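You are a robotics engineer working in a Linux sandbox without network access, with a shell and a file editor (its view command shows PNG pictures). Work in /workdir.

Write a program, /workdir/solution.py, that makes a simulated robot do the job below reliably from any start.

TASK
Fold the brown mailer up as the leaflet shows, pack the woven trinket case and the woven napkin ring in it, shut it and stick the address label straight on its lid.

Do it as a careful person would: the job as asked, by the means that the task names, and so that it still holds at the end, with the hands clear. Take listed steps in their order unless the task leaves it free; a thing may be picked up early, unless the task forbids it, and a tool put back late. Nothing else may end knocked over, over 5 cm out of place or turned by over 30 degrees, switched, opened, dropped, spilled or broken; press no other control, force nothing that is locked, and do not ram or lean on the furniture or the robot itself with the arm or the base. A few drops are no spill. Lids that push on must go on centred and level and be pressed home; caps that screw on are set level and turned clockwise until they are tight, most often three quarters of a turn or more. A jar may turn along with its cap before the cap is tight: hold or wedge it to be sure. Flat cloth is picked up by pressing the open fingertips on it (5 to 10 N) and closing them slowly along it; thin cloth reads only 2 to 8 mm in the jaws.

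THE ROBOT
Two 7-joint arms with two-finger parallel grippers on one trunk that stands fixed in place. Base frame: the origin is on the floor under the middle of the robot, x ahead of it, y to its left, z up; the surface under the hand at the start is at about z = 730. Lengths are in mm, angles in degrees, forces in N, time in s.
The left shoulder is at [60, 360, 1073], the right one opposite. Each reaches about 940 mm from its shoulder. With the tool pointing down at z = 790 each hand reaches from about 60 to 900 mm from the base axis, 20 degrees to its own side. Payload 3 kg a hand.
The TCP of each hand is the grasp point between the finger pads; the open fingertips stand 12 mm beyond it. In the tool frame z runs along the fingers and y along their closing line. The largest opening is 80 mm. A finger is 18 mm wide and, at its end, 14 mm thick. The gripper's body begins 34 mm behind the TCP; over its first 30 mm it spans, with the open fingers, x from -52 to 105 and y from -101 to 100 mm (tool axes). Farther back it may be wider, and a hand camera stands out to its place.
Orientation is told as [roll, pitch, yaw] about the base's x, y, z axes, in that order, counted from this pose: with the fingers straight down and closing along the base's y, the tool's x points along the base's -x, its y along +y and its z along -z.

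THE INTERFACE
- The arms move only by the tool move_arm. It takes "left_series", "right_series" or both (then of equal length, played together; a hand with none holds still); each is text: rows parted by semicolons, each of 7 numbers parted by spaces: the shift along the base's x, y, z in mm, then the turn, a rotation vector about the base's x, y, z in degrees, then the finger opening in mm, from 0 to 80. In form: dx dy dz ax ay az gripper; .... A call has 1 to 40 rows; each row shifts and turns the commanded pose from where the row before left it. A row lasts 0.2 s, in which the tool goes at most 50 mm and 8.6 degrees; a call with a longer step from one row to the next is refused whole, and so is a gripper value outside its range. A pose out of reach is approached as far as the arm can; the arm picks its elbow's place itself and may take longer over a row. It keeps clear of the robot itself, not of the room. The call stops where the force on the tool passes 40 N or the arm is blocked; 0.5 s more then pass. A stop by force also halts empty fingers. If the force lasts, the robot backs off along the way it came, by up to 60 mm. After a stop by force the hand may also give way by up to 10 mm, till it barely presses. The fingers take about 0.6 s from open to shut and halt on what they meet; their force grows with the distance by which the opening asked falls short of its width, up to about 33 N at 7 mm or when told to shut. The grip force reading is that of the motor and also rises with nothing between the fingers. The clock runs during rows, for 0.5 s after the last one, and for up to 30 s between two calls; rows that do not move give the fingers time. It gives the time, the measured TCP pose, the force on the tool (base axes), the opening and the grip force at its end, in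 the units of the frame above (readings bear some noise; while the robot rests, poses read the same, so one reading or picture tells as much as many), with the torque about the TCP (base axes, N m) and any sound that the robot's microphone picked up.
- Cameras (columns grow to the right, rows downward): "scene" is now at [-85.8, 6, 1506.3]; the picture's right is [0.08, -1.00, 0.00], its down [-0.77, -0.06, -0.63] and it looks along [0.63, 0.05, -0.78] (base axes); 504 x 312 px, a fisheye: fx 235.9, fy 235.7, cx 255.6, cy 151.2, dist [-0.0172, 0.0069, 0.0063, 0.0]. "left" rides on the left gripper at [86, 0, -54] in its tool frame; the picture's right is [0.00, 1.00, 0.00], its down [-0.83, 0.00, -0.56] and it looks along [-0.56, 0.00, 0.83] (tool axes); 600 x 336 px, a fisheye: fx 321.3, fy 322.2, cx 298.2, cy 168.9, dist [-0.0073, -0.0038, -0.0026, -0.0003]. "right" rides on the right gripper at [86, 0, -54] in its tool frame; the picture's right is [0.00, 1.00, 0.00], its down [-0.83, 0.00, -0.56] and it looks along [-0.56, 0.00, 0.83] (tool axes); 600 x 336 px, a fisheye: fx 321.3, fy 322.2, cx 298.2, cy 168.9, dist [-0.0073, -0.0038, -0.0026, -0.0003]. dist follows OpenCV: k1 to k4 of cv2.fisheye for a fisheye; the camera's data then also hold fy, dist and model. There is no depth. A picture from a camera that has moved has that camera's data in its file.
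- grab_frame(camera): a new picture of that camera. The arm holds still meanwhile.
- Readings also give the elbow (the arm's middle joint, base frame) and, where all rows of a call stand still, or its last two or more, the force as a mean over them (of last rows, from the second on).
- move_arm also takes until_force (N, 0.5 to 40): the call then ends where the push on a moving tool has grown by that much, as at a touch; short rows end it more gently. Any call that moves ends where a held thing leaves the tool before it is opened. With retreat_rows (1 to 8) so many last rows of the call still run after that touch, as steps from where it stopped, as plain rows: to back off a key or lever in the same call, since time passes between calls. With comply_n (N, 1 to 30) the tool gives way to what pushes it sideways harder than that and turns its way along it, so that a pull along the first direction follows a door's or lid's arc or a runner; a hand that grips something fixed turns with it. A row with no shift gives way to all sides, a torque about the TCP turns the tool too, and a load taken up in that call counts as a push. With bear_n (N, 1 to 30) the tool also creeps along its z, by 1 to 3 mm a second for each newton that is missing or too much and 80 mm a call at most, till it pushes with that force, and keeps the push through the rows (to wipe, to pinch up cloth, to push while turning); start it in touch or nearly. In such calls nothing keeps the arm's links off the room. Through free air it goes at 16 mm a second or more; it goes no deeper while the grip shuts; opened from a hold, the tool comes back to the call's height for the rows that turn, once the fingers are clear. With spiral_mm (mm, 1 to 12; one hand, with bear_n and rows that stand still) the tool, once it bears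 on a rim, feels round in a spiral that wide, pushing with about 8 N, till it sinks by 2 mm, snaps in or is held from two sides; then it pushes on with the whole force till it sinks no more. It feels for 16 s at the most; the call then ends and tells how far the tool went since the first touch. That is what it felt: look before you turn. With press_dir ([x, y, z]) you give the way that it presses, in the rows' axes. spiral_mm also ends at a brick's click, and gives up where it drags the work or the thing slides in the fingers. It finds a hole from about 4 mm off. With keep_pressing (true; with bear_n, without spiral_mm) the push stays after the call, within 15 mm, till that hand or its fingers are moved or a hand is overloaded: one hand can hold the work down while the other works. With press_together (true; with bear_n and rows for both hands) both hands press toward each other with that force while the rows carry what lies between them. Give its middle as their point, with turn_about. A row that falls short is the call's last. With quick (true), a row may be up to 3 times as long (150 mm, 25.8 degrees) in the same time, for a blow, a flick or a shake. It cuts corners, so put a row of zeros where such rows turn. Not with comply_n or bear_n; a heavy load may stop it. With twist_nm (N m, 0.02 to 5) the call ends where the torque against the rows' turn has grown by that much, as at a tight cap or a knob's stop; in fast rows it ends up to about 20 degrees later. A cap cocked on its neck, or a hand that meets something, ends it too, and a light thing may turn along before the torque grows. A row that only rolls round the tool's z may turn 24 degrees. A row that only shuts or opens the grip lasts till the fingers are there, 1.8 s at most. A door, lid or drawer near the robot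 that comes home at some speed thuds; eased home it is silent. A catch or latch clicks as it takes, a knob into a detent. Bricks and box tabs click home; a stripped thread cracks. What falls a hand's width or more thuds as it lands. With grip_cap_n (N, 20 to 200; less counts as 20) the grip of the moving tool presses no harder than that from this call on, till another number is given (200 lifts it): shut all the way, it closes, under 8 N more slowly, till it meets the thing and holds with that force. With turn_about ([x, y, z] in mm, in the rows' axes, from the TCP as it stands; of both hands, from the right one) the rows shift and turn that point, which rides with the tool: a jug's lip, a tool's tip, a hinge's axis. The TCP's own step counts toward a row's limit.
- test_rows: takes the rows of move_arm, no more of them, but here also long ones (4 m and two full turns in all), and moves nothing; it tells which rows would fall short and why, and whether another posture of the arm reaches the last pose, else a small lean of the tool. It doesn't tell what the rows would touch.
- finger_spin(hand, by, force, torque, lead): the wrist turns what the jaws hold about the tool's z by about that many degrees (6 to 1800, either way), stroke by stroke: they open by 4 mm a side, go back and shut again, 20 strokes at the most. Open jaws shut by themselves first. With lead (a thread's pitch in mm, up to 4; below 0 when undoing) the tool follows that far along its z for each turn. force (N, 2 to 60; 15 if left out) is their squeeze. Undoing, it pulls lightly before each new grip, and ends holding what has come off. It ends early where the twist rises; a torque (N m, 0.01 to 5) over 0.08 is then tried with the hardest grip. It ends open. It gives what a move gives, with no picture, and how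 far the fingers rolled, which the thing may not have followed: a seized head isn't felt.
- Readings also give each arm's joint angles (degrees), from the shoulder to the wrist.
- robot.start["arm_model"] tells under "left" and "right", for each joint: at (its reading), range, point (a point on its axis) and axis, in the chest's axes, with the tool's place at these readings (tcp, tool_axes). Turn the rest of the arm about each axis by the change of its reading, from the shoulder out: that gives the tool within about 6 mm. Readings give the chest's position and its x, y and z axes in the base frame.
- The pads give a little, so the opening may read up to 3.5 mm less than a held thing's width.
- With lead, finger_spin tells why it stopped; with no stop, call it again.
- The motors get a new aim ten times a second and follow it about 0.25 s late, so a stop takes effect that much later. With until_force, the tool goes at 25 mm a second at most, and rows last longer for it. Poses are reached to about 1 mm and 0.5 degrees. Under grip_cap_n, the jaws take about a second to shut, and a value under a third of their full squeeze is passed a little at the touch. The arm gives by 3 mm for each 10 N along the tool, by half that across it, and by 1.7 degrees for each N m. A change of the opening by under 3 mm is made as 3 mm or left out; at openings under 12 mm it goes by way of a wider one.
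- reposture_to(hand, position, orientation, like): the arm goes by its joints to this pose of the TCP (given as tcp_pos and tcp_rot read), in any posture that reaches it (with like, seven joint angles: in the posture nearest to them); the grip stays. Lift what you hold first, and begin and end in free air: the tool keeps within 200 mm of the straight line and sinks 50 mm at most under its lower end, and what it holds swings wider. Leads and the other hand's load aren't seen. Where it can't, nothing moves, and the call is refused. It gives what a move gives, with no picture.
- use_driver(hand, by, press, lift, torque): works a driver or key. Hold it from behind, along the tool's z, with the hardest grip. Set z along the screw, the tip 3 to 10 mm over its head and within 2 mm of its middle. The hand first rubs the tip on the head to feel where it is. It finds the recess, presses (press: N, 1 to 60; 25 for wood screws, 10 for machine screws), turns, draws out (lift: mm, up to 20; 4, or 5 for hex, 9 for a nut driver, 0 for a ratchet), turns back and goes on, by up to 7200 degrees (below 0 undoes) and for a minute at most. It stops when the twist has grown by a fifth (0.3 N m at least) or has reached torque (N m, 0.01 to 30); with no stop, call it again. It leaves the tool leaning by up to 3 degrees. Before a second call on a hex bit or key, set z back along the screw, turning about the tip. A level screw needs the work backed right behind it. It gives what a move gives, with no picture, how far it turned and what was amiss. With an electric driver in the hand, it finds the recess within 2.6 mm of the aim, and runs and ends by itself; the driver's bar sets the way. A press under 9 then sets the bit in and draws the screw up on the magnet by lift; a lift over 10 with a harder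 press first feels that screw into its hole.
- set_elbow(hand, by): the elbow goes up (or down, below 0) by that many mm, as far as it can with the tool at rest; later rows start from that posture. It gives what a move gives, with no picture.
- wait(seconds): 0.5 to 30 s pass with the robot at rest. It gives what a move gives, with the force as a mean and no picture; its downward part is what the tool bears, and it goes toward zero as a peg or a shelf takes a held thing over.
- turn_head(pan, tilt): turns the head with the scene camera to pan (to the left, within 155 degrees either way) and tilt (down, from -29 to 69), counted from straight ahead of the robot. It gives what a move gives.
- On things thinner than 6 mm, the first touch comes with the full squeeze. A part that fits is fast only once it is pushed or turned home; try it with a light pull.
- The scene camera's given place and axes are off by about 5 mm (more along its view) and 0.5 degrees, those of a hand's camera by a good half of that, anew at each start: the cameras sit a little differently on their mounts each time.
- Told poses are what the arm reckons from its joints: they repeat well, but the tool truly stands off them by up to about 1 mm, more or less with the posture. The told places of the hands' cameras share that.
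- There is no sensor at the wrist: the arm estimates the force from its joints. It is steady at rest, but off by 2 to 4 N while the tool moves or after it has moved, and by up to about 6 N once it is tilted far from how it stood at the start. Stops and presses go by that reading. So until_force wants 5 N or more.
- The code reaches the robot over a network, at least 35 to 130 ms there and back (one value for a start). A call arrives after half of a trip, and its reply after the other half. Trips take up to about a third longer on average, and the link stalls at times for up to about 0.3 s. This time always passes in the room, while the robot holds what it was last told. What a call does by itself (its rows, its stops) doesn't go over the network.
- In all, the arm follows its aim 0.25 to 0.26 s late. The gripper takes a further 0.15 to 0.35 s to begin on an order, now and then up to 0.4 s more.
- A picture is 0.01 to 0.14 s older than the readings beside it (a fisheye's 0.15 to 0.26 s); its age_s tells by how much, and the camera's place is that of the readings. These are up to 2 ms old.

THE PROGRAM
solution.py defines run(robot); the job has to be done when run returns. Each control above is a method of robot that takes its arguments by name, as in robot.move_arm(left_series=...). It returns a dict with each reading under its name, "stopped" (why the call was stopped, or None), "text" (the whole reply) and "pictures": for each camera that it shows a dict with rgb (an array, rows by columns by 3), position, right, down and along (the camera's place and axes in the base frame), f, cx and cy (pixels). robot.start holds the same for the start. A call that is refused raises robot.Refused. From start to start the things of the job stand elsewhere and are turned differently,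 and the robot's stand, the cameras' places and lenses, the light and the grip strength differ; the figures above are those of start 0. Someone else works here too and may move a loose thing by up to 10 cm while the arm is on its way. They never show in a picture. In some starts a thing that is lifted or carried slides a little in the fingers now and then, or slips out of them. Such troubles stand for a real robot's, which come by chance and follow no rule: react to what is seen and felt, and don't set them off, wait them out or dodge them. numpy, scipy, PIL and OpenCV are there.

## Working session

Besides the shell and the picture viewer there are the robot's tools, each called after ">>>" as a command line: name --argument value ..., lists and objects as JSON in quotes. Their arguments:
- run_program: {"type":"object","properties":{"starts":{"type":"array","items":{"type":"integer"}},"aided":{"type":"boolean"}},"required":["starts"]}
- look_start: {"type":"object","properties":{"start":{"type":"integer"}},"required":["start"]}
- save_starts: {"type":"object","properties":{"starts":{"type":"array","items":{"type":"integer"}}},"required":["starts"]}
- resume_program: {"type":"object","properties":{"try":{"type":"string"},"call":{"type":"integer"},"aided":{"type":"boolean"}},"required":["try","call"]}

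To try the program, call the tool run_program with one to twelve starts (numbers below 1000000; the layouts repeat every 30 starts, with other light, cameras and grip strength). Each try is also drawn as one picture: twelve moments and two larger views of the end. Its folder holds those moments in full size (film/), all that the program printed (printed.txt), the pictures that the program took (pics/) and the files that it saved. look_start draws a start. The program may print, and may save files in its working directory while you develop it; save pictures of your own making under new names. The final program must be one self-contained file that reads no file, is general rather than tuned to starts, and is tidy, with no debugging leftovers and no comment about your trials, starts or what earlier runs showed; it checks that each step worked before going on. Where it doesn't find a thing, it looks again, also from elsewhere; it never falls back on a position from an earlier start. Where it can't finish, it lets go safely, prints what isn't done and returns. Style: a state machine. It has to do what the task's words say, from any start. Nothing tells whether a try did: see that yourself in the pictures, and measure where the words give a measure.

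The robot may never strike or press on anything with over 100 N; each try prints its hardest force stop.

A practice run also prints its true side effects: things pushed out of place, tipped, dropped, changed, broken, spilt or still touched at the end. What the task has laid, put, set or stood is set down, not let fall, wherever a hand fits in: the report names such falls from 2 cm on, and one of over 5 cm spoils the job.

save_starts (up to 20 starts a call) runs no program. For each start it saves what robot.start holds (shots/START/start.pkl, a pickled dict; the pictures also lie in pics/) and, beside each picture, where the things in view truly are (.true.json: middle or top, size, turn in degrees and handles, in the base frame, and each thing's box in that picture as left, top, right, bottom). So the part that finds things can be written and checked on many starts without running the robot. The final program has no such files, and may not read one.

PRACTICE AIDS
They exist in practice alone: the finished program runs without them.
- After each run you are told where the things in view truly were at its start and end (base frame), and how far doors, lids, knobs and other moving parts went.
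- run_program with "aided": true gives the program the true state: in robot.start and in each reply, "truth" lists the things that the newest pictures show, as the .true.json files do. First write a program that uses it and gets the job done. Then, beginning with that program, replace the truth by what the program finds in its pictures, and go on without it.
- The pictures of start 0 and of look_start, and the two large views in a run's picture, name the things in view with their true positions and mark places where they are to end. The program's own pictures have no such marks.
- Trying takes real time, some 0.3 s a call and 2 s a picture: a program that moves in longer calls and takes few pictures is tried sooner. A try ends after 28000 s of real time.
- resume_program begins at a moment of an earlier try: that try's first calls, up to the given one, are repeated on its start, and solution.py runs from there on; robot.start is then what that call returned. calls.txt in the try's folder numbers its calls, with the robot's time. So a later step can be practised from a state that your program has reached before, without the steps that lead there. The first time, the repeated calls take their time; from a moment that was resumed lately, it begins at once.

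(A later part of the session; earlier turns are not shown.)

```bash
cd /workdir/fin; cat p4.py p5.py
```

```text
# ---------------------------------------------------------------- motions
# Written for the right hand in the mailer's frame; the left hand plays their mirror images.

LIFT_U = 68.0               # where along its length the front wall is lifted
LIFT_REACH = 160.4          # from the back hinge to the front edge
PIN_AXES = upright(72, 26, 50)
TUCK_HINGE = vec(10, LID_V, 158)
WING_AXES = rot(W, 3) @ upright(0, 58)
LABEL_SPOT = vec(25, 3.7)
ASIDE = pose((260, 20, 190), upright(0, 15))
OVER_TRAY = Pose(vec(0, -20, 240), upright(-90), 80)
OVER_PARCEL = Pose(vec(0, -30, 200), upright(-90), 80)
OVER_LABEL = Pose(vec(60, 0, 215), upright(), 40)
OVER_FLAP = pose((200, -10, 180), upright(0, -8), 80)

# Pointing away from the robot takes a posture with the wrist turned over.
PEELING_POSTURES = vec(-15, 15, 25, 150, -130, 45, 55), vec(-100, 75, 55, 148, -140, 12, -45)
LAYING_POSTURE = vec(15, 45, 40, 118, -110, 58, 42)


def nook_pose(frame, corner, stance, slack, height):
    """Shut fingertips in an inner corner of the blank, told in the room's frame.

    stance is the camera's way and a lean away from it; leaning, only one edge comes down.
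    """
    camera, lean = stance
    half_width = 3 if lean else 9
    turned = frame.axes.T @ ROOM.axes @ upright(camera)
    half_size = half_width * abs(turned[:, 0]) + 14 * abs(turned[:, 1])
    point = frame.to_base(vec(*corner, 0) * (NOOK + half_size + slack) + height * W)
    low_edge = ROOM.to_local(point) - half_width * upright(camera)[:, 0]
    return pose(low_edge, upright(camera, -lean, camera), 0, LOW_EDGE)


def pin_pose(height):
    """A corner of the shut fingertips over the back wall, to pin it to the table."""
    return pose((40, 101, CARD + height), PIN_AXES, 0, (9, 0, TIP))


def raised(angle):
    return vec(0, -cos(angle), sin(angle))


def lift_pose(angle, reach, roll):
    """The near finger against the front edge while the floor swings about the back hinge."""
    axes = upright(0, np.interp(angle, (20, 75), (-8, 8)))
    edge = BACK_HINGE + LIFT_U * U + reach * raised(angle)
    return pose(edge, rot(U, roll) @ axes, 80, vec(0, 40, TIP) + 0.78 * roll * axes[2])


def swing_pose(angle, roll, depth=27, gap=0):
    """The front wall in the jaws, with the floor at an angle and the wall at roll from plumb."""
    hinge = BACK_HINGE + LIFT_U * U + 103 * raised(angle)
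    return pose(hinge + depth * raised(90 - roll), rot(U, roll) @ upright(0, 10), gap)


def stand_floor_up(roll):
    angles = (0, 2, 4, 6, 9, 12, 16, 20, *range(25, 76, 5))
    return [Leg([lift_pose(angle, 158 if angle <= 30 else 159, roll) for angle in angles]),
            Leg([swing_pose(90, 0, gap=80)], 10, 5),
            Leg([Pose(gap=0)])]


def crease_walls(bend):
    """Bend the back crease well over, then lower the floor with the front wall kept plumb."""
    return [Leg([swing_pose(angle, 90 - angle, 26) for angle in np.linspace(95, bend, 11)]),
            dwell(6),
            Leg([*(swing_pose(angle, 90 - angle) for angle in np.linspace(bend - 3, 95, 10)),
                 swing_pose(90, 0, 29), swing_pose(82, 8, 30), swing_pose(77, 13),
                 *(swing_pose(angle, angle / 5.5, 25.5) for angle in range(70, 4, -5))])]


def hold_pose(u, w, gap=None, tip=4):
    """The jaws astride the front wall, which they tip outward to make way for the ears."""
    roll = rot(U, tip)
    return Pose(FRONT_HINGE + roll @ (u, 0, w - 1.4), roll @ upright(0, 10), gap)


def take_front_wall(depth, gap, tip):
    return [Leg([hold_pose(130, 120, gap, tip), hold_pose(80, 95, gap, tip)]),
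            Leg([hold_pose(70, depth, gap, tip)], 20),
            Leg([Pose(gap=0)])]


def fold_back_ear():
    """Sweep the ear in with the far finger, then push it well past square and hold it."""
    def sweep(angle, radius=33):
        axes = upright(np.interp(angle, (0, 50, 100), (0, -28, -45)), 36,
                       np.interp(angle, (25, 100), (0, -20)))
        point = (90 + radius * cos(angle), 57.7 - radius * sin(angle), 27)
        return pose(point, axes, 36, (0, -25, TIP))

    def poke(u, v, w=27):
        return pose((u, v, w), upright(-80, 12, -50), 0)

    start = shifted(sweep(-30, 42), 0, 12, 0)
    return [Leg([shifted(start, 60, 0, 90), shifted(start, 45, 0, 10)]),
            Leg([start, sweep(-15, 36), *map(sweep, range(0, 91, 15)), sweep(100)], 10),
            Leg([sweep(70), sweep(40), shifted(sweep(40), 45, 0, 10), poke(165, 20, 32)]),
            Leg([poke(140, 20), poke(105, 18)], 12),
            Leg([poke(88, 22), poke(80, 28), poke(75, 34), poke(73, 39)], 6),
            dwell(6),
            Leg([poke(85, 24), poke(105, 18), poke(150, 18), poke(160, 0, 70)], 20)]


def fold_front_ear():
    def finger(u, v, w=26):
        return pose((u, v, w), upright(0, 20), 80, (0, -47, TIP))

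    def sweep(angle):
        return finger(90 + 32 * cos(angle), -51.5 + 32 * sin(angle))

    return [Leg([finger(135, -70, 100), finger(128, -82, 70), finger(124, -82)]),
            Leg([*map(sweep, range(-40, 121, 20)), sweep(127), sweep(134)], 10),
            dwell(5),
            Leg([sweep(100), sweep(80), sweep(60), finger(135, -25, 30)], 15),
            Leg([finger(160, -25, 110)])]


def straighten_back_wall():
    """With the jaws astride the tuck flap, swing the back wall and lid past plumb."""
    def astride(angle, radius, u=50):
        point = BACK_HINGE + (u, radius * cos(angle), radius * sin(angle))
        return pose(point, rot(U, (angle - 90) * 0.6) @ upright(), 76)

    return [Leg([astride(80, 200, 190), astride(72, 235, 150), astride(68, 235)]),
            Leg([astride(68, 174)], 25),
            Leg([astride(angle, 174) for angle in (80, 90, 98, 105)]),
            Leg([astride(85, 174), astride(82, 235), astride(82, 235, 190)])]


def wedge_pose(u, w):
    """The upper edge of the shut fingertips, in line with the side flap."""
    return pose((u, -15, w), upright(0, 25), 0, LOW_EDGE)


def raise_flap():
    arc = ((10, 104), (20, 100), (35, 97), (50, 95), (65, 95), (78, 95), (86, 95))
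    return [Leg([wedge_pose(SIDE_HINGE + r * cos(a), 1.4 + r * sin(a)) for a, r in arc], 10),
            Leg([wedge_pose(170, 105), wedge_pose(220, 120)])]


def roll_flap_over():
    """Stand the outer wall up and roll the inner wall over the ears, with the inner finger."""
    def finger(u, w, gap=50):
        return pose((u, -10, w), upright(-90), gap, (0, gap / 2, TIP))

    return [Leg([finger(235, 110), finger(230, 50), finger(205, 50)]),
            Leg([finger(180, 55), finger(160, 70), finger(138, 86), finger(115, 95)], 10),
            Leg([finger(95, 98), finger(75, 92)], 8),
            Leg([finger(60, 80, 70), finger(52, 64, 70)], 8),
            Leg([finger(49, 50, 70), finger(50, 35, 66)], 5),
            Leg([finger(56, 26, 56), finger(66, 22, 38)], 5),
            Leg([finger(76, 20, 22)], 5)]


def clamp_pose(w, gap, u=89.9):
    """The jaws astride a double side wall."""
    return pose((u, -10, w), upright(-90), gap)


def thing_part(thing):
    """Where a gripped thing's middle is in the tool's axes, level with the fingertips."""
    return vec(0, -thing.grip, TIP)


def grip_pose(thing, point, camera=-90, gap=None):
    return pose(point, upright(camera), gap, thing_part(thing))


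def approach_tray(thing, start):
    """A low way for a carried thing to the mailer's left front, and up over its wall."""
    u, v, _ = start.at
    return [Pose(vec(min(u, -250), v, start.at[2])), grip_pose(thing, (-250, -60, 40)),
            grip_pose(thing, (-190, -60, 80))]


def wing_pose(gap, u=58, v=55, w=95):
    """The far finger behind the upright lid, the near one before its wing."""
    return pose((u, v - max(gap, 6) / 2, w), WING_AXES, gap)


def fold_wing():
    def sweep(angle, radius=34):
        point = (82 + radius * cos(angle), LID_V - radius * sin(angle),
                 np.interp(angle, (30, 100), (106, 100)))
        return pose(point, WING_AXES, 40, (0, 27, TIP))

    start = sweep(-32, 40)
    return [Leg([shifted(start, 70, 0, 60)._replace(axes=upright(0, 30)),
                 shifted(start, 50, 0, 10), start]),
            Leg([*map(sweep, range(-15, 106, 15)), sweep(118)], 10),
            Leg([wing_pose(0)] * 5)]


def leave_wing():
    return [Leg([wing_pose(15, v=58), wing_pose(25, v=62), wing_pose(32, v=62),
                 wing_pose(32, 62, 60), wing_pose(32, 75, 60, 99), wing_pose(32, 110, 60, 105),
                 wing_pose(32, 150, 60, 135)], 15)]


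def square_wing():
    """Pull a wing that was long held shut back to square."""
    def hook(u, v, w=108):
        return pose((u, v, w), upright(-45, 45, -45), 50, (0, 25, TIP))

    return [Leg([hook(125, -21, 130), hook(85, -18)]),
            Leg([hook(62, -12), hook(57, 3.5), hook(58, 13.5)], 12),
            Leg([hook(69, 13.5)], 4),
            Leg([hook(67, 1.5), hook(80, -16, 115), hook(160, -26, 150)], 20)]


def lid_pose(angle, roll, gap, depth=0):
    """The far finger on the back of the lid, which is swung forward by angle."""
    point = vec(TUCK_HINGE[0], LID_V, LID_W - depth) + rot(U, angle) @ (0, 1.4, 67.7)
    return pose(point, rot(U, roll) @ upright(), gap, (0, -gap / 2, TIP))


def fold_tuck():
    """Sweep the tuck flap forward and end with it and the lid wedged between the fingers."""
    def finger(angle, radius, roll=0, gap=44, thickness=14):
        point = TUCK_HINGE + rot(U, angle) @ (0, 1.4, radius)
        return pose(point, rot(U, roll) @ upright(), gap, (0, gap / 2 + thickness, TIP))

    start = finger(-25, 44)
    wedging = ((90, 28, 0, 44), (93, 28, -7, 44), (96, 28, -14, 44), (99, 28, -21, 44),
               (102, 27, -28, 41), (105, 27, -35, 38), (107, 27, -40, 38))
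    return [Leg([pose((190, 70, 200), upright(0, 15), 44), shifted(start, 120, 0, 20),
                 shifted(start, 0, 0, 10), start]),
            Leg([finger(angle, 42) for angle in (-10, 0, 10, 20, 30, 45, 60, 75, 90)], 8),
            Leg(gaps_early([finger(*values, 0) for values in wedging])
                + [lid_pose(0, -41, 37)] * 2)]


def wedge_upright_lid():
    return [Leg([lid_pose(0, -41, 34), lid_pose(2, -37, 31), *[lid_pose(4, -33, 31)] * 3])]


def wedge_leaning_lid():
    """Come down astride a lid that has sprung half open, and fold its tuck flap in again."""
    start = lid_pose(55, 0, 80)
    closing = zip((3, 6, 9, 12, 15, 18, 18, 18), (70, 60, 52, 45, 39, 34, 31, 31))
    return [Leg([shifted(start, 0, 30, 110), shifted(start, 0, 30, 50)]),
            Leg([lid_pose(35, 0, 80), start], 4),
            Leg([lid_pose(55, *values) for values in closing for _ in range(2)])]


def swing_lid(first, last):
    """Slowly, for the mailer slides along if the crease is hurried."""
    return [Leg([lid_pose(angle, angle - 37, 31) for angle in np.linspace(first, last, 7)], 3)]


def tuck_lid_in():
    """Bring the tuck flap inside the front wall, let it go and press the lid home."""
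    opening = ((31, 31), (27, 35), (23, 38), (18, 42), (14, 46), (10, 50), (6, 54), (3, 58),
               (0, 62), (0, 62))
    return [*swing_lid(55, 68),
            Leg(gaps_early([lid_pose(68 + 0.8 * i, *values) for i, values in enumerate(opening)])),
            Leg([lid_pose(angle, 0, 62, 1) for angle in range(76, 91, 2)]),
            Leg([lid_pose(90, 0, 62, 6)], 2),
            dwell(6)]


def leave_lid():
    """Forward and with wide jaws, so that a lid that springs up can't jam between them."""
    clear = shifted(lid_pose(90, 0, 80), 0, -12, 14)
    return [Leg([shifted(lid_pose(90, 0, 62), 0, 0, 6), clear], 3),
            Leg([shifted(clear, 0, -8, 100)], 10)]


def peel_label(roll, swing):
    """In the label's frame: take its free end by its faces and draw it up off the feeder.

    The end sticks to the lower finger at once, so the closing jaws follow its arc.
    """
    def tips(v, w, gap=0):
        return pose((0, v, w), rot(U, roll) @ upright(0, swing), gap)

    closing = ((-22, 77, 27), (-22, 77, 27), (-23, 78, 20), (-24, 79, 20), (-25, 80, 13),
               (-26, 81, 13), (-26, 82, 0), (-25, 83.5, 0), (-24, 84.5, 0), (-24, 84.5, 0))
    return [Leg([tips(20, 190, 40), tips(-40, 100, 40)]),
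            Leg([tips(-32, 80, 40), tips(-22, 77, 40)], 10),
            Leg([tips(*station) for station in closing]),
            Leg([tips(-22, 87), tips(-20, 92), tips(-14, 108)], 4),
            Leg([tips(-5, 125), tips(0, 160)], 8)]


def label_pose(height, swing, chord=60):
    """The label's held end at a height over the lid while its far end touches down."""
    v = LABEL_SPOT[1] + 33 - math.sqrt(chord ** 2 - height ** 2)
    return pose((LABEL_SPOT[0], v, 58 + height), rot(U, 48) @ upright(0, swing), 0)


def lay_label(swing):
    bending = ((40, 60), (33, 59.8), (26, 59.5), (19, 59), (13, 58.4))
    return [Leg([shifted(label_pose(40, swing), 0, 0, 20)]),
            Leg([shifted(label_pose(42, swing), 0, 0, 2)], 8),
            Leg([label_pose(height, swing, chord) for height, chord in bending], 4)]


def release_label(swing):
    """Open only the upper finger, then draw the lower one out from under the glue."""
    held = label_pose(13, swing, 58.4)
    opening = [Pose(held.at - held.axes[:, 1] * gap / 2, gap=12) for gap in (2, 6, 10, 12, 12)]
    return [Leg(opening),
            Leg([shifted(opening[-1], 0, -6, 1), shifted(opening[-1], 0, -12, 2)], 2),
            Leg([shifted(opening[-1], 0, -30, 4)], 3),
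            Leg([shifted(opening[-1], 0, -40, 30)], 30)]


def presser_pose(v, w):
    """The left hand's fingertips over the label's far end."""
    return pose((LABEL_SPOT[0], v, w), upright(90, 22, 90), 16, (9, 0, TIP))


def dab_label():
    """For the left hand: press the label on, spot by spot, from its far end to its near one."""
    def tips(v, w):
        return pose((LABEL_SPOT[0], LABEL_SPOT[1] + v, w), upright(90), 18)

    stations = ((60, 110), (28, 68), (9, 68), (-10, 68))
    return [[tips(*before), tips(v, 68), *(tips(v, w) for w in (64, 61, 58, 56, 56, 56))]
            for before, v in zip(stations, (28, 9, -10, -29))]

# ---------------------------------------------------------------- planning

MIDDLE = 35.0               # v of the point about which the blank sweeps the least room
NEAREST = 320.0             # the arms work on the front wall well from this x of the floor on
FAR = 415.0                 # beyond this x the arm may not reach to swing the floor over
HAND_BODY = np.vstack([grid((-25, 25), np.linspace(-101, 101, 9), (-34, -95)),
                       grid((-52, 62, 105), (-22, 22), (-50, -95))])


def hand_points(poses):
    """Points on the outside of a hand in each of the poses."""
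    def points(gap):
        return np.vstack([HAND_BODY, grid((-9, 9), (-gap / 2 - 16, gap / 2 + 16), [TIP])])

    return np.vstack([at + points(gap) @ axes.T for at, axes, gap in poses])


def swept(legs):
    """Points that either hand passes through in a motion."""
    poses = [each for leg in legs for each in leg.poses]
    points = hand_points(in_rows(poses[0], Leg(poses, 30, 15)))
    return np.vstack([points, points * (-1, 1, 1)])


OUTLINE = np.vstack([BLANK.points[::7], grid((-165, 165), (-85, 85), [0])])
FLAPS = np.vstack([grid(np.linspace(-213, 213, 18), np.linspace(-55, 55, 5), (0, 60)),
                   grid(np.linspace(-140, 140, 12), (80, 110, 140), (0, 60))])
FOLDING_ROOM = np.vstack([
    *map(swept, (fold_back_ear(), fold_front_ear(), straighten_back_wall(), roll_flap_over(),
                 [Leg([wedge_pose(250, 90), wedge_pose(230, 12)]), *raise_flap()],
                 fold_wing(), fold_tuck())),
    hand_points([presser_pose(90, 88), presser_pose(36, 58)])])
KEPT_BARE = np.vstack([FLAPS, grid(np.linspace(-130, 130, 12), np.linspace(-130, 310, 19), [0]),
                       FOLDING_ROOM[FOLDING_ROOM[:, 2] < 34]])


def gap_to_block(points, low, high):
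    return np.maximum(low - points, points - high).max(-1).min()


def shortfall(have, want):
    return max(0.0, want - have)


def cramp(mailer, reach):
    """How much nearer than reach to its shoulder the left hand holds the front wall."""
    return shortfall(np.linalg.norm(mailer.to_base(FRONT_HINGE - LIFT_U * U)[:2] - (60, 360)), reach)


def glide(start, goal):
    """Frames that take the blank from start to goal, turning it about its middle."""
    first, last = (frame.moved(0, MIDDLE).origin[:2] for frame in (start, goal))
    turn = wrap(goal.yaw - start.yaw)
    count = math.ceil(max(np.linalg.norm(last - first), abs(turn) * 2.9, 1) / 12)
    return [Frame(*first + (last - first) * share, start.yaw + turn * share).moved(0, -MIDDLE)
            for share in np.linspace(0, 1, count + 1)[1:]]


def passed(frames, points=OUTLINE):
    return np.vstack([frame.to_base(points) for frame in frames])


class Table:
    """What stands where on the table, and where there is room."""

    def __init__(self, edge, left):
        self.edge, self.left = edge, left
        self.leaflet = None
        self.label = None
        self.things = {}

    def clearance(self, points):
        """How far points keep from the feeder, the leaning leaflet and the robot's stand."""
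        x, y, z = points.T
        foot, middle = self.leaflet or (self.edge + 400, y)
        leaflet = 0.8 * (foot + np.minimum(0.73 * (z - TABLE), 170) - x)
        return min(gap_to_block(self.label.to_local(points), *FEEDER),
                   np.maximum(leaflet, abs(y - middle) - 230).min(),
                   np.maximum(x - 175, z - TABLE - 20).min())

    def in_the_way(self, points, margin=8):
        return [thing for thing, place in self.things.items()
                if np.linalg.norm(points[:, :2] - place, axis=1).min() < thing.radius + margin]

    def busy(self, mailer, brink, work):
        """Points that the blank or the hands will pass over."""
        return np.vstack([passed([mailer, *self.way(mailer, brink.moved(0, 40))]),
                          passed(self.way(mailer, brink)),
                          passed([brink, *glide(brink, work)], FLAPS), work.to_base(KEPT_BARE)])

    def at_brink(self, mailer, brink):
        overhang = self.edge - mailer.to_base((-LIFT_U, FRONT_EDGE, 0))[0]
        return 9 <= overhang <= 45 and mailer.x >= NEAREST - 10 and mailer.near(brink, 20, 6)

    def work_place(self):
        """Where the hands have room to fold the mailer."""
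        def cost(frame):
            return (20 * shortfall(self.clearance(frame.to_base(FOLDING_ROOM)), 20)
                    + 0.6 * abs(frame.x - 500) + 0.3 * abs(frame.y) + cramp(frame, 400)
                    + 15 * len(self.in_the_way(frame.to_base(KEPT_BARE))))

        places = grid(np.arange(max(self.edge + 110, 420), 620, 15), np.arange(-30, 226, 15))
        return min((Frame(x, y, SQUARE) for x, y in places), key=cost)

    def brink_place(self, mailer, work):
        """Where the blank's front edge stands out over the table's, to get a finger under it."""
        def cost(frame):
            points = np.vstack([frame.to_base(OUTLINE), passed([frame, *glide(frame, work)], FLAPS)])
            return (20 * shortfall(self.clearance(points), 20)
                    + 0.2 * abs(frame.y - mailer.y) + 0.2 * abs(frame.y - work.y)
                    + (0.2 if self.edge < FAR else 2) * shortfall(frame.y, 60)
                    + cramp(frame, 360) + 30 * len(self.in_the_way(points)))

        x = self.edge - FRONT_EDGE
        x -= np.clip(x - NEAREST, 13, 24)
        return min((Frame(x, y, SQUARE) for y in range(-60, 61, 15)), key=cost)

    def way(self, start, goal):
        """The blank's way to a goal: straight, or by a spot where it has room to turn."""
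        def by(x, y):
            before, after = (Frame(x, y, end.yaw).moved(0, -MIDDLE) for end in (start, goal))
            return glide(start, before) + glide(before, after) + glide(after, goal)

        def cost(frames):
            return len(frames) + 3 * shortfall(self.clearance(passed(frames)), wanted)

        wanted = min(15, self.clearance(start.to_base(OUTLINE)))
        spots = grid(np.arange(130, 270, 30) + self.edge, np.arange(-100, 151, 25))
        return min([glide(start, goal), *(by(*spot) for spot in spots)], key=cost)

    def stroke(self, mailer, brink):
        """The blank's next frames toward the brink, and a corner and a stance for each hand.

        Two fingers in the back corners pull it true; turning takes two opposite corners.
        """
        close = mailer.near(brink, 60, 10)
        frames = (glide if close else self.way)(mailer, brink.moved(0, -3))
        nooks = NOOK * [(-1, 1, 1), (1, 1, 1)]
        pushes = [before.to_local(after.to_base(nooks))[:, 1] - NOOK[1]
                  for before, after in zip([mailer] + frames, frames)]
        if np.maximum(pushes, 0).sum(0).max() < 3 and abs(mailer.offset(brink)[2]) < 30:
            cost, holds = self.nook_holds([mailer] + frames, (-1, 1), (1, 1))
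            if cost < 300 or close:
                return frames, holds
        frames = self.way(mailer, brink.moved(0, 40))
        turn = abs(mailer.offset(brink)[2])
        most = 1 + turn / max(1, math.ceil(turn / 48))
        frames = [frame for frame in frames if abs(mailer.offset(frame)[2]) <= most]
        plans = []
        for parts, corner in itertools.product((1, 2, 3), grid((-1, 1), (-1, 1))):
            part = frames[:math.ceil(len(frames) / parts)]
            cost, holds = self.nook_holds([mailer] + part, corner, -corner)
            plans.append((cost + 45 * parts, part, holds))
        return min(plans, key=lambda plan: plan[0])[1:]

    def nook_holds(self, frames, left, right):
        """What it costs to have the hands in two corners, and how they best stand there."""
        frames = frames[:-1:3] + frames[-1:]
        apart = min((frame.to_base(NOOK * (*left, 0)) - frame.to_base(NOOK * (*right, 0)))[1]
                    for frame in frames)
        total, holds = 4 * shortfall(apart, 60), {}
        for side, corner in zip((-1, 1), (left, right)):
            outward = 90 - 90 * side
            stances = grid(outward + side * np.arange(-150, 106, 15), (0, 15, 24))
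            costs = [self.stance_cost(frames, corner, stance, left[1] != right[1])
                     + abs(stance[0] - outward) / 3 for stance in stances]
            total, holds[side] = total + min(costs), (corner, stances[np.argmin(costs)])
        return total, holds

    def stance_cost(self, frames, corner, stance, turning):
        """A hand needs room; in turning, fingers that lie across the corner slip off its ear."""
        poses = [nook_pose(frame, corner, stance, 12, 1) for frame in frames]
        room = self.clearance(ROOM.to_base(hand_points(poses)))
        closing = [ROOM.axes @ poses[0].axes[:, 1] @ frame.axes for frame in frames]
        across = max(-u * v * corner[0] * corner[1] for u, v, _ in closing) if turning else 0
        inward = max((-(ROOM.axes @ upright(stance[0])[:, 0] @ frame.axes)[:2] * corner).max()
                     for frame in frames)
        return (10 * shortfall(room, 22) + 800 * shortfall(0.25, across)
                + stance[1] * (2 + 20 * shortfall(0.35, inward)))

    def tray_place(self, tray, thing):
        """Where the tray must stand so that its lid is not in the wrist's way to a thing."""
        u, v, _ = tray.to_local((*self.things[thing], 0))
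        shifts = np.arange(0, u + 230, 10) if -175 < u < 40 and v > -60 else []
        places = [tray.moved(shift) for shift in shifts]
        free = [place for place in places if self.clearance(place.to_base(TRAY.points)) > 45]
        return free[-1] if free else tray

    def hand_room(self, thing, place, camera, tray=None):
        """How much room the left hand has to grip a thing, with its camera that way."""
        tips = grip_pose(thing, (0, 0, 10), camera, thing.opening)
        points = Frame(*place, SQUARE).to_base(hand_points([tips]))
        low = points[points[:, 2] < TABLE + 30, :2]
        return min([self.clearance(points)]
                   + [np.linalg.norm(low - at, axis=1).min() - other.radius
                      for other, at in self.things.items() if other != thing]
                   + ([gap_to_block(tray.to_local(points), *TRAY_BLOCK)] if tray else []))

    def grip_camera(self, thing, tray):
        def cost(camera):
            room = self.hand_room(thing, self.things[thing], camera, tray)
            return 10 * shortfall(room, 15) + abs(camera + 90) / 3

        return min(range(-210, -59, 15), key=cost)

    def parking_place(self, thing, busy):
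        """The nearest spot on the table that is well clear of the busy points."""
        def cost(place):
            apart = np.linalg.norm(busy[:, :2] - place, axis=1).min() - thing.radius
            return (20 * shortfall(apart, 25) + 0.2 * np.linalg.norm(place - self.things[thing])
                    + 20 * shortfall(self.hand_room(thing, place, -90), 25))

        return min(grid(np.arange(max(self.edge + 60, 360), 740, 20),
                        np.arange(200, self.left - 69, 20)), key=cost)
```

```bash
cd /workdir/fin; cat p6.py
```

```text
# ---------------------------------------------------------------- the job

SKIM = 1.2                  # fingertips this high over the table meet the edge of the card
CARRIER = -1                # the left hand carries the things
GRIP_W = 10.0               # the fingertips' height over the foot of a thing in them
WRIST_OUT = -15.0           # this roll keeps the holder's wrist out of the other hand's way
PACK_V = -8.0
IN_MAILER = vec(85, 50)
TRAY_PLAY = 35, 12          # so far off its place, in mm and degrees, the tray is left be
SHUT_FIT = 0.62             # a lid that gapes leaves fewer of the box's edges in place
ONE_WALL, TWO_WALLS, WING_AND_LID = (1.5, 4.5), (7.5, 11.5), (4.2, 8.0)     # jaw readings
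EAR_SPOTS = grid((120, 126, 132), (-56, 62), (30, 38, 46))
BESIDE_PARCEL = np.vstack([grid(np.arange(-70, 71, 10), (-66, -78), [50]),
                           grid((-112, 112), np.arange(-40, 41, 10), [50])])


def check(holds, complaint):
    if not holds:
        raise Trouble(complaint)


def within(value, limits):
    return limits[0] <= value <= limits[1]


def around(place, reach):
    return [np.arange(-reach, reach + 0.5) + middle for middle in place]


class Job:
    """The state machine. Each state is a method that checks its work and names the next."""

    STEPS = {"finding the things": ("survey", "calibrate"),
             "folding the mailer up": ("find_blank", "make_room", "bring_to_brink", "raise_walls",
                                       "right_ears", "left_ears", "left_wall", "right_wall"),
             "packing": ("pack",),
             "shutting the lid": ("fold_lid", "shut_lid", "retake_lid"),
             "sticking the label on": ("take_label", "stick_label")}
    AFTER_TROUBLE = {"make_room": "find_blank", "bring_to_brink": "find_blank",
                     "raise_walls": "find_blank", "shut_lid": "retake_lid"}
    TRIES = 5
    VISITS = 14

    def __init__(self, robot):
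        self.arms = Arms(robot)
        self.mounts = {}
        self.table = self.mailer = self.brink = self.work = None
        self.holder = None      # the side of the hand that holds the front wall
        self.carried = None
        self.swing = 0

    def run(self, state="survey"):
        visits, failures = Counter(), Counter()
        while state and visits[state] < self.VISITS:
            visits[state] += 1
            try:
                state = getattr(self, state)()
            except Trouble as trouble:
                print(f"{state}: {trouble}")
                failures[state] += 1
                if failures[state] >= self.TRIES:
                    break
                self.withdraw(*(side for side in HAND if side != self.holder))
                state = self.AFTER_TROUBLE.get(state, state)
        self.withdraw(*HAND)
        with contextlib.suppress(Trouble):
            self.arms.rest(*HAND)
        undone = list(itertools.dropwhile(lambda step: state not in self.STEPS[step], self.STEPS))
        print("Not done: " + ", ".join(undone) if undone else "The mailer is packed and labelled.")

    def withdraw(self, *sides):
        """Set down what is carried, ease the jaws open and rise."""
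        arms = self.arms
        for side in sides:
            with contextlib.suppress(Trouble):
                if self.carried and side == CARRIER:
                    self.carried = None
                    arms.feel_down(side, GRIP_W - 5)
                if arms.gap(side) > 1:
                    arms.go(side, Pose(gap=min(80, arms.gap(side) + 15)))
                arms.shift(side, 0, 0, max(0, HIGH - arms.aimed(side).at[2]), step=20)
                arms.resync(side)

    # ------------------------------------------------------------ looking

    def look(self, *cameras):
        self.arms.call("wait", seconds=0.5)
        return [Shot(camera, self.arms.call("grab_frame", camera=camera)["pictures"][camera],
                     self.mounts.get(camera)) for camera in cameras]

    def views(self):
        """Pictures of the whole table, from one place after another."""
        self.arms.rest(*HAND)
        for pan, tilt in ((0, 52), (25, 52), (-25, 52), (0, 35)):
            self.arms.call("turn_head", pan=pan, tilt=tilt)
            yield from self.look("scene")
        yield from self.look(LEFT, RIGHT)

    def seek(self, name, finder, *shots):
        """What a finder makes of the shots at hand or, failing that, of new views."""
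        for shot in itertools.chain(shots, self.views()):
            found = finder(shot)
            if found is not None:
                return found
        raise Trouble(f"the {name} is nowhere to be seen")

    def whole_table(self, cell):
        return (np.arange(self.table.edge - 10, self.table.edge + 520, cell),
                np.arange(-640, 640, cell))

    def seek_mailer(self, shape, *shots):
        def finder(shot):
            frame, quality = fit([shot], shape, search(shot, shape, guesses))
            return frame if quality > GOOD_FIT else None

        if shape is BLANK:
            guesses = [Frame(self.table.edge + 220, y, yaw).moved(0, -50)
                       for y in (-80, 80) for yaw in range(0, 360, 24)]
        else:
            guesses = [self.mailer.moved(*move) for move in grid((-80, 0, 80), (-60, 60), (-20, 20))]
        self.mailer = self.seek("mailer", finder, *shots)

    def seek_thing(self, thing, *shots):
        self.table.things[thing] = self.seek(
            thing.name, lambda shot: find_thing(shot, thing, *self.whole_table(2.0)), *shots)

    def seek_label(self, *shots):
        self.table.label = self.seek(
            "label", lambda shot: fit_label(shot, *self.whole_table(4.0)), *shots)

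    def sight_mailer(self, shape, shots, least=GOOD_FIT):
        """Find the mailer anew in close shots. Tells whether it was there."""
        frame, quality = fit(shots, shape, self.mailer)
        if quality < least:
            guesses = [self.mailer.moved(turn=turn) for turn in (0, -20, 20)]
            frame, quality = fit(shots, shape, search(shots[0], shape, guesses))
        if quality >= least:
            self.mailer = frame
        return quality >= least

    def locate(self, shape, goals):
        """Find the mailer from the given poses, again if it has moved far. Gives the shots."""
        for _ in range(3):
            self.arms.frame = expected = self.mailer
            self.arms.travel(goals)
            shots = self.look(*(HAND[side] for side in goals))
            if not self.sight_mailer(shape, shots):
                self.seek_mailer(shape)
            elif self.mailer.near(expected, 30, 12):
                self.arms.frame = self.mailer
                return shots
        raise Trouble("the mailer can't be made out")

    def locate_held(self, side):
        """Find the held mailer by the flap on the free hand's side. Gives the shot."""
        self.arms.frame = self.mailer
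        self.arms.untwist(-side, WRIST_OUT, stride=10, joint=FOREARM)
        for dv in (0, -30):
            self.arms.go(side, sided(side, shifted(OVER_FLAP, 0, dv, 0)))
            shots = self.look(HAND[side])
            frame, quality = fit(shots, RAISED[side], self.mailer, slack=(5, 3, 2))
            if quality >= GOOD_FIT:
                self.arms.frame = self.mailer = frame
                return shots[0]
        raise Trouble("the side flap can't be made out")

    def survey(self):
        scene = next(self.views())
        edge = self.seek("table's edge", lambda shot: front_edge(
            shot, np.arange(195, 560, 2.0), np.arange(-380, 380, 4.0),
            colour_mask(shot.rgb, "brown")), scene)
        self.table = Table(edge, left_end(scene, edge))
        self.seek_mailer(BLANK, scene)
        self.table.leaflet = find_leaflet(scene, edge, self.mailer)
        for thing in THINGS:
            self.seek_thing(thing, scene)
        self.seek_label(scene)
        return "calibrate"

    def calibrate(self):
        """Learn how the hands' cameras sit, from opposite views of the blank."""
        self.arms.frame = ROOM
        u, v, _ = ROOM.to_local(self.mailer.moved(0, 60).origin)
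        shots = []
        for way in (1, -1):
            self.arms.travel({side: Pose(vec(u + 160 * side, max(v + 110 * way, 430), 246),
                                         upright(90 * way), 80) for side in HAND})
            shots += self.look(LEFT, RIGHT)
        fits = [fit(pair, BLANK, self.mailer, calibrate=True) for pair in (shots[::2], shots[1::2])]
        if min(quality for _, quality in fits) < GOOD_FIT:
            self.seek_mailer(BLANK)
            raise Trouble("the blank isn't where it was")
        self.mailer = fits[0][0]
        self.mounts = {shot.camera: shot.mount for shot in shots}
        self.refine_table(shots)
        self.work = self.table.work_place()
        self.brink = self.table.brink_place(self.mailer, self.work)
        return "make_room"

    def refine_table(self, shots):
        """The hands' cameras see the edge and the label more truly than the head does."""
        table = self.table
        edges = [front_edge(shot, np.arange(-34, 35, 2.0) + table.edge, np.arange(-380, 380, 4.0),
                            shot.silhouette(BLANK, self.mailer)) for shot in shots]
        edges = [edge for edge in edges if edge is not None]
        if edges:
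            table.edge = float(np.median(edges))
        label, quality = max((fit([shot], LABEL, table.label, channel=brightness)
                              for shot in shots), key=lambda found: found[1])
        if quality >= GOOD_LABEL:
            table.label = label

    # ------------------------------------------------------------ carrying

    def pick(self, thing, tray=None):
        """Find a thing from close by, grip it and lift it. Leaves the arms in its frame."""
        arms, table = self.arms, self.table
        for _ in range(3):
            expected = table.things[thing]
            camera = table.grip_camera(thing, tray)
            arms.frame = Frame(*expected, SQUARE)
            arms.travel({CARRIER: grip_pose(thing, (0, 0, 100), camera, thing.opening)})
            place = find_thing(*self.look(HAND[CARRIER]), thing, *around(expected, 130))
            if place is None:
                self.seek_thing(thing)
                continue
            table.things[thing] = place
            if np.linalg.norm(place - expected) < 20:
                break
        else:
            raise Trouble(f"the {thing.name} can't be made out")
        check(not tray or tray.near(table.tray_place(tray, thing), *TRAY_PLAY),
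              f"the {thing.name} lies behind the lid")
        arms.frame = Frame(*place, SQUARE)
        arms.go(CARRIER, *(grip_pose(thing, (0, 0, w), camera) for w in (70, 32)))
        check(arms.feel_down(CARRIER, GRIP_W) is None, f"the fingers met the {thing.name}")
        arms.go(CARRIER, Pose(gap=0))
        check(within(arms.gap(CARRIER), thing.held), f"the jaws missed the {thing.name}")
        self.carried = thing
        self.carry(grip_pose(thing, (0, 0, GRIP_W + 30), camera), step=15)

    def carry(self, *poses, step=30):
        thing = self.carried
        self.arms.go(CARRIER, *poses, step=step)
        if not within(self.arms.gap(CARRIER), thing.held):
            self.carried = None
            self.table.things[thing] = self.arms.measured(CARRIER).at[:2]
            raise Trouble(f"the {thing.name} slipped out")

    def set_down(self, floor):
        """Lower what is carried till it stands at the given height, and let it go."""
        arms, thing = self.arms, self.carried
        height = arms.feel_down(CARRIER, floor + GRIP_W - 6)
        if height is None or height > floor + GRIP_W + 10:
            arms.shift(CARRIER, 0, 0, 60, step=15)
            raise Trouble(f"the {thing.name} found no footing")
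        self.carried = None
        self.table.things[thing] = arms.frame.to_base(arms.point(CARRIER, thing_part(thing)))[:2]
        arms.go(CARRIER, Pose(gap=max(13, arms.gap(CARRIER) + 7)))
        arms.let_up(CARRIER, 0, 0, 24)
        arms.shift(CARRIER, 0, 0, 60)

    def find_blank(self):
        """See anew where the blank and the things about it are."""
        scene = next(self.views())
        self.seek_mailer(BLANK, scene)
        for thing in THINGS:
            self.seek_thing(thing, scene)
        return "make_room"

    def make_room(self):
        """Move the things that lie where the blank or the hands will pass."""
        table = self.table
        busy = table.busy(self.mailer, self.brink, self.work)
        for thing in table.in_the_way(busy):
            parking = Frame(*table.parking_place(thing, busy), SQUARE)
            self.pick(thing)
            self.arms.frame = parking
            self.carry(grip_pose(thing, (0, 0, GRIP_W + 30)))
            self.carry(grip_pose(thing, (0, 0, GRIP_W + 14)))
            self.set_down(0)
        return "bring_to_brink"

    # ------------------------------------------------------------ folding

    def bring_to_brink(self):
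        """Slide the blank, caged between the fingers, till it stands out over the edge."""
        arms = self.arms
        frames, holds = self.table.stroke(self.mailer, self.brink)
        print("   holds", holds, len(frames))  # DEV

        def cage(*stations):
            return {side: Leg([nook_pose(frame, *holds[side], slack, height)
                               for frame, slack, height in stations]) for side in HAND}

        arms.frame, expected = ROOM, self.mailer
        arms.travel({side: leg.poses[0] for side, leg in cage((expected, 12, 150)).items()}, 162)
        if not self.sight_mailer(BLANK, self.look(LEFT, RIGHT)):
            return "find_blank"
        if not self.mailer.near(expected, 15, 6):
            return "make_room"
        arms.move(cage(*[(self.mailer, 12, w) for w in (100, 50, 20, 9)]))
        closing = [(self.mailer, *station) for station in (
            (12, 4), (11, 2.2), (10, SKIM), (8, SKIM), (4, SKIM), (1.5, SKIM))]
        stations = closing + [(frame, 1.5, SKIM) for frame in frames]
        self.mailer = stations[arms.skim(cage(*stations))][0]
        arms.move(cage((self.mailer, 5, 4), (self.mailer, 10, 30), (self.mailer, 10, 150)))
        if not self.sight_mailer(BLANK, self.look(LEFT, RIGHT)):
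            return "find_blank"
        return "raise_walls" if self.table.at_brink(self.mailer, self.brink) else "make_room"

    def raise_walls(self):
        """Pin the back wall, lift the front edge till the floor stands, and crease both."""
        arms = self.arms
        arms.frame = expected = self.mailer
        roll = np.interp(self.mailer.x, (306, 318), (12, 18))
        over_edge = pose((LIFT_U, -70, 90), lift_pose(0, LIFT_REACH, roll).axes, 80)
        arms.travel({-1: sided(-1, over_edge), 1: pin_pose(90)}, 162, twist=20)
        check(self.sight_mailer(BLANK, self.look(LEFT, RIGHT)), "the blank can't be made out")
        if not self.mailer.near(expected, 6, 3):
            return "make_room"
        arms.frame = self.mailer
        arms.move({-1: Leg([sided(-1, lift_pose(0, 169, roll))], 25), 1: Leg([pin_pose(8)], 25)})
        check(arms.go(1, pin_pose(-5), until_force=6), "the back wall wasn't felt")
        arms.bear(1, 18, 1.2, keep_pressing=True)
        touched = arms.go(-1, sided(-1, lift_pose(0, 153, roll)), step=3, until_force=5)
        ahead = arms.point(-1, (0, 0, 0))[1] - lift_pose(0, LIFT_REACH, roll).at[1]
        check(touched and abs(ahead) < 4.5, "the front edge wasn't felt")
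        arms.frame = self.mailer = self.mailer.moved(0, ahead / 2)
        arms.play(-1, stand_floor_up(roll))
        check(within(arms.gap(-1), ONE_WALL), "the front wall isn't in the jaws")
        self.holder = -1
        arms.let_up(1, 0, 15, 20)
        arms.go(1, shifted(pin_pose(150), 60, 40, 0), ASIDE)
        standing, nearer = arms.aimed(-1), self.mailer.x - max(FAR, self.table.edge - 25)
        if nearer > 0 and not arms.reaches(-1, crease_walls(143)):
            arms.frame = self.mailer = self.mailer.moved(0, -nearer)
            arms.go(-1, standing, step=15)
        bend = next((bend for bend in (143, 137, 131) if arms.reaches(-1, crease_walls(bend))), 125)
        print("   bend", bend)  # DEV
        arms.play(-1, crease_walls(bend))
        held = sided(-1, hold_pose(LIFT_U, 42.5))
        arms.go(-1, held, step=3)
        arms.frame = self.mailer = self.work
        arms.go(-1, held, step=15)
        arms.untwist(-1, WRIST_OUT, stride=10, joint=FOREARM)
        arms.go(-1, sided(-1, hold_pose(LIFT_U, 39)))
        check(within(arms.gap(-1), ONE_WALL), "the front wall slipped out")
        return "right_ears"

    def hold_front_wall(self, side, depth=39, gap=40, tip=4):
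        """Let a hand take the front wall and bear lightly on it; the other lets go."""
        arms = self.arms
        if self.holder != side:
            arms.go(side, sided(side, hold_pose(150, 160, gap)))
            arms.untwist(side, 20)
            arms.make_way(side, take_front_wall(depth, gap, tip))
            arms.play(side, take_front_wall(depth, gap, tip))
            check(within(arms.gap(side), ONE_WALL), "the front wall isn't in the jaws")
            arms.shift(side, 0, 0, -2.5)
            self.let_go()
            self.holder = side

    def let_go(self):
        if self.holder:
            self.arms.go(self.holder, Pose(gap=40))
            self.arms.shift(self.holder, 12 * self.holder, 0, 70)
            self.holder = None

    def fold_ears(self, side):
        """The holder bears hard meanwhile, or the mailer would turn in its jaws."""
        arms = self.arms
        self.hold_front_wall(-side)
        self.locate_held(side)
        *folding, leaving = fold_back_ear()
        arms.limber(side, fold_back_ear() + fold_front_ear())
        dip = np.clip(GIVE * (18 - arms.reading(-side, "wrist_force")[2]), 0.5, 4.5)
        arms.shift(-side, 0, 0, -dip)
        try:
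            arms.play(side, folding)
            stayed = within(arms.gap(-side), ONE_WALL)
            print("   holder", arms.gap(-side), arms.reading(-side, "wrist_force"), arms.reading(-side, "torque"))  # DEV
            arms.play(side, [leaving, *fold_front_ear()])
        finally:
            arms.shift(-side, 0, 0, dip)
        check(stayed, "the mailer gave way")
        standing_out = brown_share(self.locate_held(side), EAR_SPOTS * (side, 1, 1),
                                   RAISED[side], self.mailer)
        check(standing_out < 0.3, "an ear still stands out")

    def right_ears(self):
        self.fold_ears(1)
        return "left_ears"

    def left_ears(self):
        self.fold_ears(-1)
        self.arms.play(-1, straighten_back_wall())
        return "left_wall"

    def wedge_under_flap(self, side):
        """The holder tips the mailer so that the other hand gets its fingertips under the flap."""
        arms, held = self.arms, self.arms.aimed(-side)
        pivot = -side * SIDE_HINGE * U
        turns = [rot(V, -side * angle) for angle in np.linspace(0, 9, 7)]
        tipped = [Pose(pivot + turn @ (held.at - pivot), turn @ held.axes) for turn in turns]
        arms.go(side, sided(side, wedge_pose(250, 90)))
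        arms.move({-side: Leg(tipped[1:]), side: Leg([sided(side, wedge_pose(230, 12))], 15)})
        arms.go(side, sided(side, wedge_pose(203, 12)), step=8)
        arms.go(-side, *tipped[-2::-1])

    def lock_wall(self, side):
        """Clamp the double wall and press it down till its tabs click into the floor.

        Only a light squeeze both holds the tabs over their slots and lets them slide in.
        """
        arms = self.arms
        clicks = arms.clicks
        arms.play(side, [Leg([clamp_pose(19, 0, 86)] * 5)])
        for _ in range(3):
            outer = 95.7 - arms.gap(side) / 2
            arms.play(side, [Leg([clamp_pose(w, 0, outer) for w in np.linspace(19, 21.5, 6)])])
            if arms.gap(side) < TWO_WALLS[1]:
                break
        check(within(arms.gap(side), TWO_WALLS), "the inner wall isn't folded in")
        for gap in (7.5, 7, 8, 6.5, 7.5, 8.5):
            arms.play(side, [Leg([clamp_pose(20, 18)] * 3 + [clamp_pose(16, 18)])])
            arms.bear(side, 20, 1.2)
            arms.bear(side, 5, 1.2)
            arms.move({side: dwell(1.4, gap)})
            for _ in range(4):
                if arms.clicks == clicks:
                    arms.bear(side, 29, 1.6)
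            arms.bear(side, 29, 1.6)
            arms.bear(side, 28, 2.4, gap=13)
            arms.go(side, Pose(gap=18))
            arms.let_up(side, 0, 0, 12)
            if arms.clicks > clicks:
                break
        arms.go(side, Pose(gap=30))
        arms.shift(side, 0, 0, 70)
        return arms.clicks > clicks

    def fold_side_wall(self, side):
        arms = self.arms
        self.hold_front_wall(-side)
        self.locate_held(side)
        arms.limber(side, raise_flap() + roll_flap_over())
        self.wedge_under_flap(side)
        arms.play(side, raise_flap() + roll_flap_over())
        check(self.lock_wall(side), "the side wall's tabs didn't click")

    def left_wall(self):
        self.fold_side_wall(-1)
        return "right_wall"

    def right_wall(self):
        self.fold_side_wall(1)
        self.let_go()
        self.arms.rest(1)
        return "pack"

    # ------------------------------------------------------------ packing and shutting

    def pack(self):
        """Look into the mailer and put in the first thing that isn't there."""
        arms = self.arms
        shot, = self.locate(TRAY, {CARRIER: OVER_TRAY})
        missing = [thing for thing in THINGS if not self.lies_in_mailer(thing, shot)]
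        place = self.table.tray_place(self.mailer, missing[0]) if missing else self.work
        if not self.mailer.near(place, *TRAY_PLAY):
            self.slide_tray(place)
            return "pack"
        if not missing:
            return "fold_lid"
        thing = missing[0]
        self.pick(thing, self.mailer)
        arms.frame = self.mailer
        over_spot = grip_pose(thing, (thing.spot, -25, 80))
        self.carry(*approach_tray(thing, arms.aimed(CARRIER)), over_spot)
        expected = self.mailer
        check(self.sight_mailer(TRAY, self.look(HAND[CARRIER]))
              and self.mailer.near(expected, 110, 30), "the mailer isn't where it was")
        arms.frame = self.mailer
        self.carry(*(grip_pose(thing, (thing.spot, PACK_V, w)) for w in (80, 45)), step=15)
        self.set_down(CARD)
        return "pack"

    def slide_tray(self, place):
        arms = self.arms
        self.hold_front_wall(-1, depth=46, gap=20, tip=0)
        try:
            arms.shift(-1, 0, 0, 3)
            held = arms.aimed(-1)
            arms.frame = self.mailer = place
            arms.go(-1, held, step=12)
        finally:
            self.let_go()

    def lies_in_mailer(self, thing, shot):
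        place = find_thing(shot, thing, *around(self.mailer.origin[:2], 110), base=CARD)
        return place is not None and (abs(self.mailer.to_local((*place, 0))[:2]) < IN_MAILER).all()

    def follow_tray(self):
        """The right hand watches from aside how the mailer slides."""
        frame, quality = fit(self.look(RIGHT), TRAY, self.mailer, slack=(5, 8, 2))
        if quality >= GOOD_FIT and not frame.near(self.mailer, 2, 1.5):
            self.arms.frame = self.mailer = frame

    def fold_lid(self):
        """Fold the wings and the tuck flap in, and swing the lid half way down."""
        arms = self.arms
        arms.frame = self.mailer
        arms.travel({1: ASIDE}, twist=-5)
        self.hold_front_wall(-1, depth=46, gap=20, tip=0)
        arms.play(1, fold_wing())
        check(within(arms.gap(1), WING_AND_LID), "the right wing isn't in the jaws")
        arms.shift(1, 0, 0, -2)
        self.let_go()
        arms.shift(-1, -110, 0, 70)
        arms.play(-1, fold_wing())
        check(within(arms.gap(-1), WING_AND_LID), "the left wing isn't in the jaws")
        arms.play(-1, leave_wing() + fold_tuck())
        arms.play(1, leave_wing() + square_wing() + [Leg([ASIDE])])
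        self.follow_tray()
        arms.play(-1, wedge_upright_lid())
        for first, last in ((4, 13), (13, 22), (22, 32), (32, 43), (43, 55)):
            self.follow_tray()
            arms.play(-1, swing_lid(first, last))
        return "shut_lid"

    def shut_lid(self):
        arms = self.arms
        self.follow_tray()
        arms.play(-1, tuck_lid_in() + leave_lid())
        arms.travel({-1: OVER_PARCEL})
        shots = self.look(LEFT)
        check(self.sight_mailer(PARCEL, shots, SHUT_FIT)
              and brown_share(*shots, BESIDE_PARCEL, PARCEL, self.mailer) < 0.15,
              "the lid doesn't lie shut")
        return "take_label"

    def retake_lid(self):
        self.arms.frame = self.mailer
        self.arms.travel({-1: sided(-1, ASIDE), 1: ASIDE})
        if not self.sight_mailer(TRAY, self.look(LEFT, RIGHT)):
            self.locate(PARCEL, {-1: OVER_PARCEL})
        self.arms.frame = self.mailer
        self.arms.play(-1, wedge_leaning_lid())
        return "shut_lid"

    # ------------------------------------------------------------ labelling

    def pose_for_label(self):
        """Put the right arm in a posture from which it can peel the label. Gives that motion."""
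        arms, ways = self.arms, []
        for roll, swing, seed in itertools.product((48, 42, 36), (0, -20, 20), PEELING_POSTURES):
            legs = peel_label(roll, swing)
            angles, room = arms.joints_for(1, legs[0].poses[-1], seed)
            ways.append((min(room, 12) + roll - abs(swing) / 10 - seed[2] / 15, swing, legs, angles))
        for _, self.swing, legs, angles in sorted(ways, key=lambda way: -way[0])[:8]:
            first = legs[0].poses[0]
            print("   way", _, self.swing, angles)  # DEV
            with contextlib.suppress(Trouble):
                arms.reposture(1, first, arms.joints_for(1, first, angles)[0])
                if arms.reaches(1, legs):
                    return legs
        raise Trouble("the label is out of reach")

    def take_label(self):
        arms, table = self.arms, self.table
        arms.frame = self.mailer
        arms.travel({-1: sided(-1, ASIDE)})
        for _ in range(3):
            arms.frame = expected = table.label
            arms.travel({1: OVER_LABEL})
            label = fit_label(*self.look(RIGHT), *around(expected.origin[:2], 170))
            if label is None:
                self.seek_label()
                continue
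            table.label = label
            if label.near(expected, 25, 12):
                break
        else:
            raise Trouble("the label can't be made out")
        arms.frame = table.label
        arms.play(1, self.pose_for_label())
        check(within(arms.gap(1), (0.15, 1.5)), "the label isn't in the jaws")
        return "stick_label"

    def stick_label(self):
        """Lay the label's far end on the lid, hold it there, let the near end go and dab it on."""
        arms = self.arms
        self.locate(PARCEL, {-1: OVER_PARCEL})
        waiting = shifted(presser_pose(110, 170), -145, 0, 0)
        arms.travel({-1: waiting}, 200)
        arms.shift(1, 0, 0, 30)
        over_lid = shifted(label_pose(40, self.swing), 0, 0, 90)
        arms.reposture(1, over_lid, arms.joints_for(1, over_lid, LAYING_POSTURE)[0])
        arms.play(1, lay_label(self.swing))
        arms.go(-1, presser_pose(90, 88), presser_pose(36, 68))
        arms.go(-1, presser_pose(36, 60), step=4)
        arms.bear(-1, 8, 1, keep_pressing=True)
        arms.play(1, release_label(self.swing))
        arms.let_up(-1, 0, 4, 16)
        arms.go(-1, presser_pose(60, 110), waiting)
        arms.shift(1, 170, 30, 80)
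        for dabbing in dab_label():
            arms.go(-1, *dabbing[:2])
            arms.go(-1, *dabbing[2:], until_force=12)
        arms.shift(-1, 0, 0, 20, step=8)
        shots = self.locate(PARCEL, {-1: OVER_PARCEL})
        spot = self.mailer.moved(*LABEL_SPOT)
        label, quality = fit(shots, STUCK_LABEL, spot, channel=brightness)
        if quality < GOOD_FIT or not label.near(spot, 20, 10):
            print("stick_label: the label isn't seen on its spot")
            return "take_label"
        return None


def run(robot):
    Job(robot).run()
```

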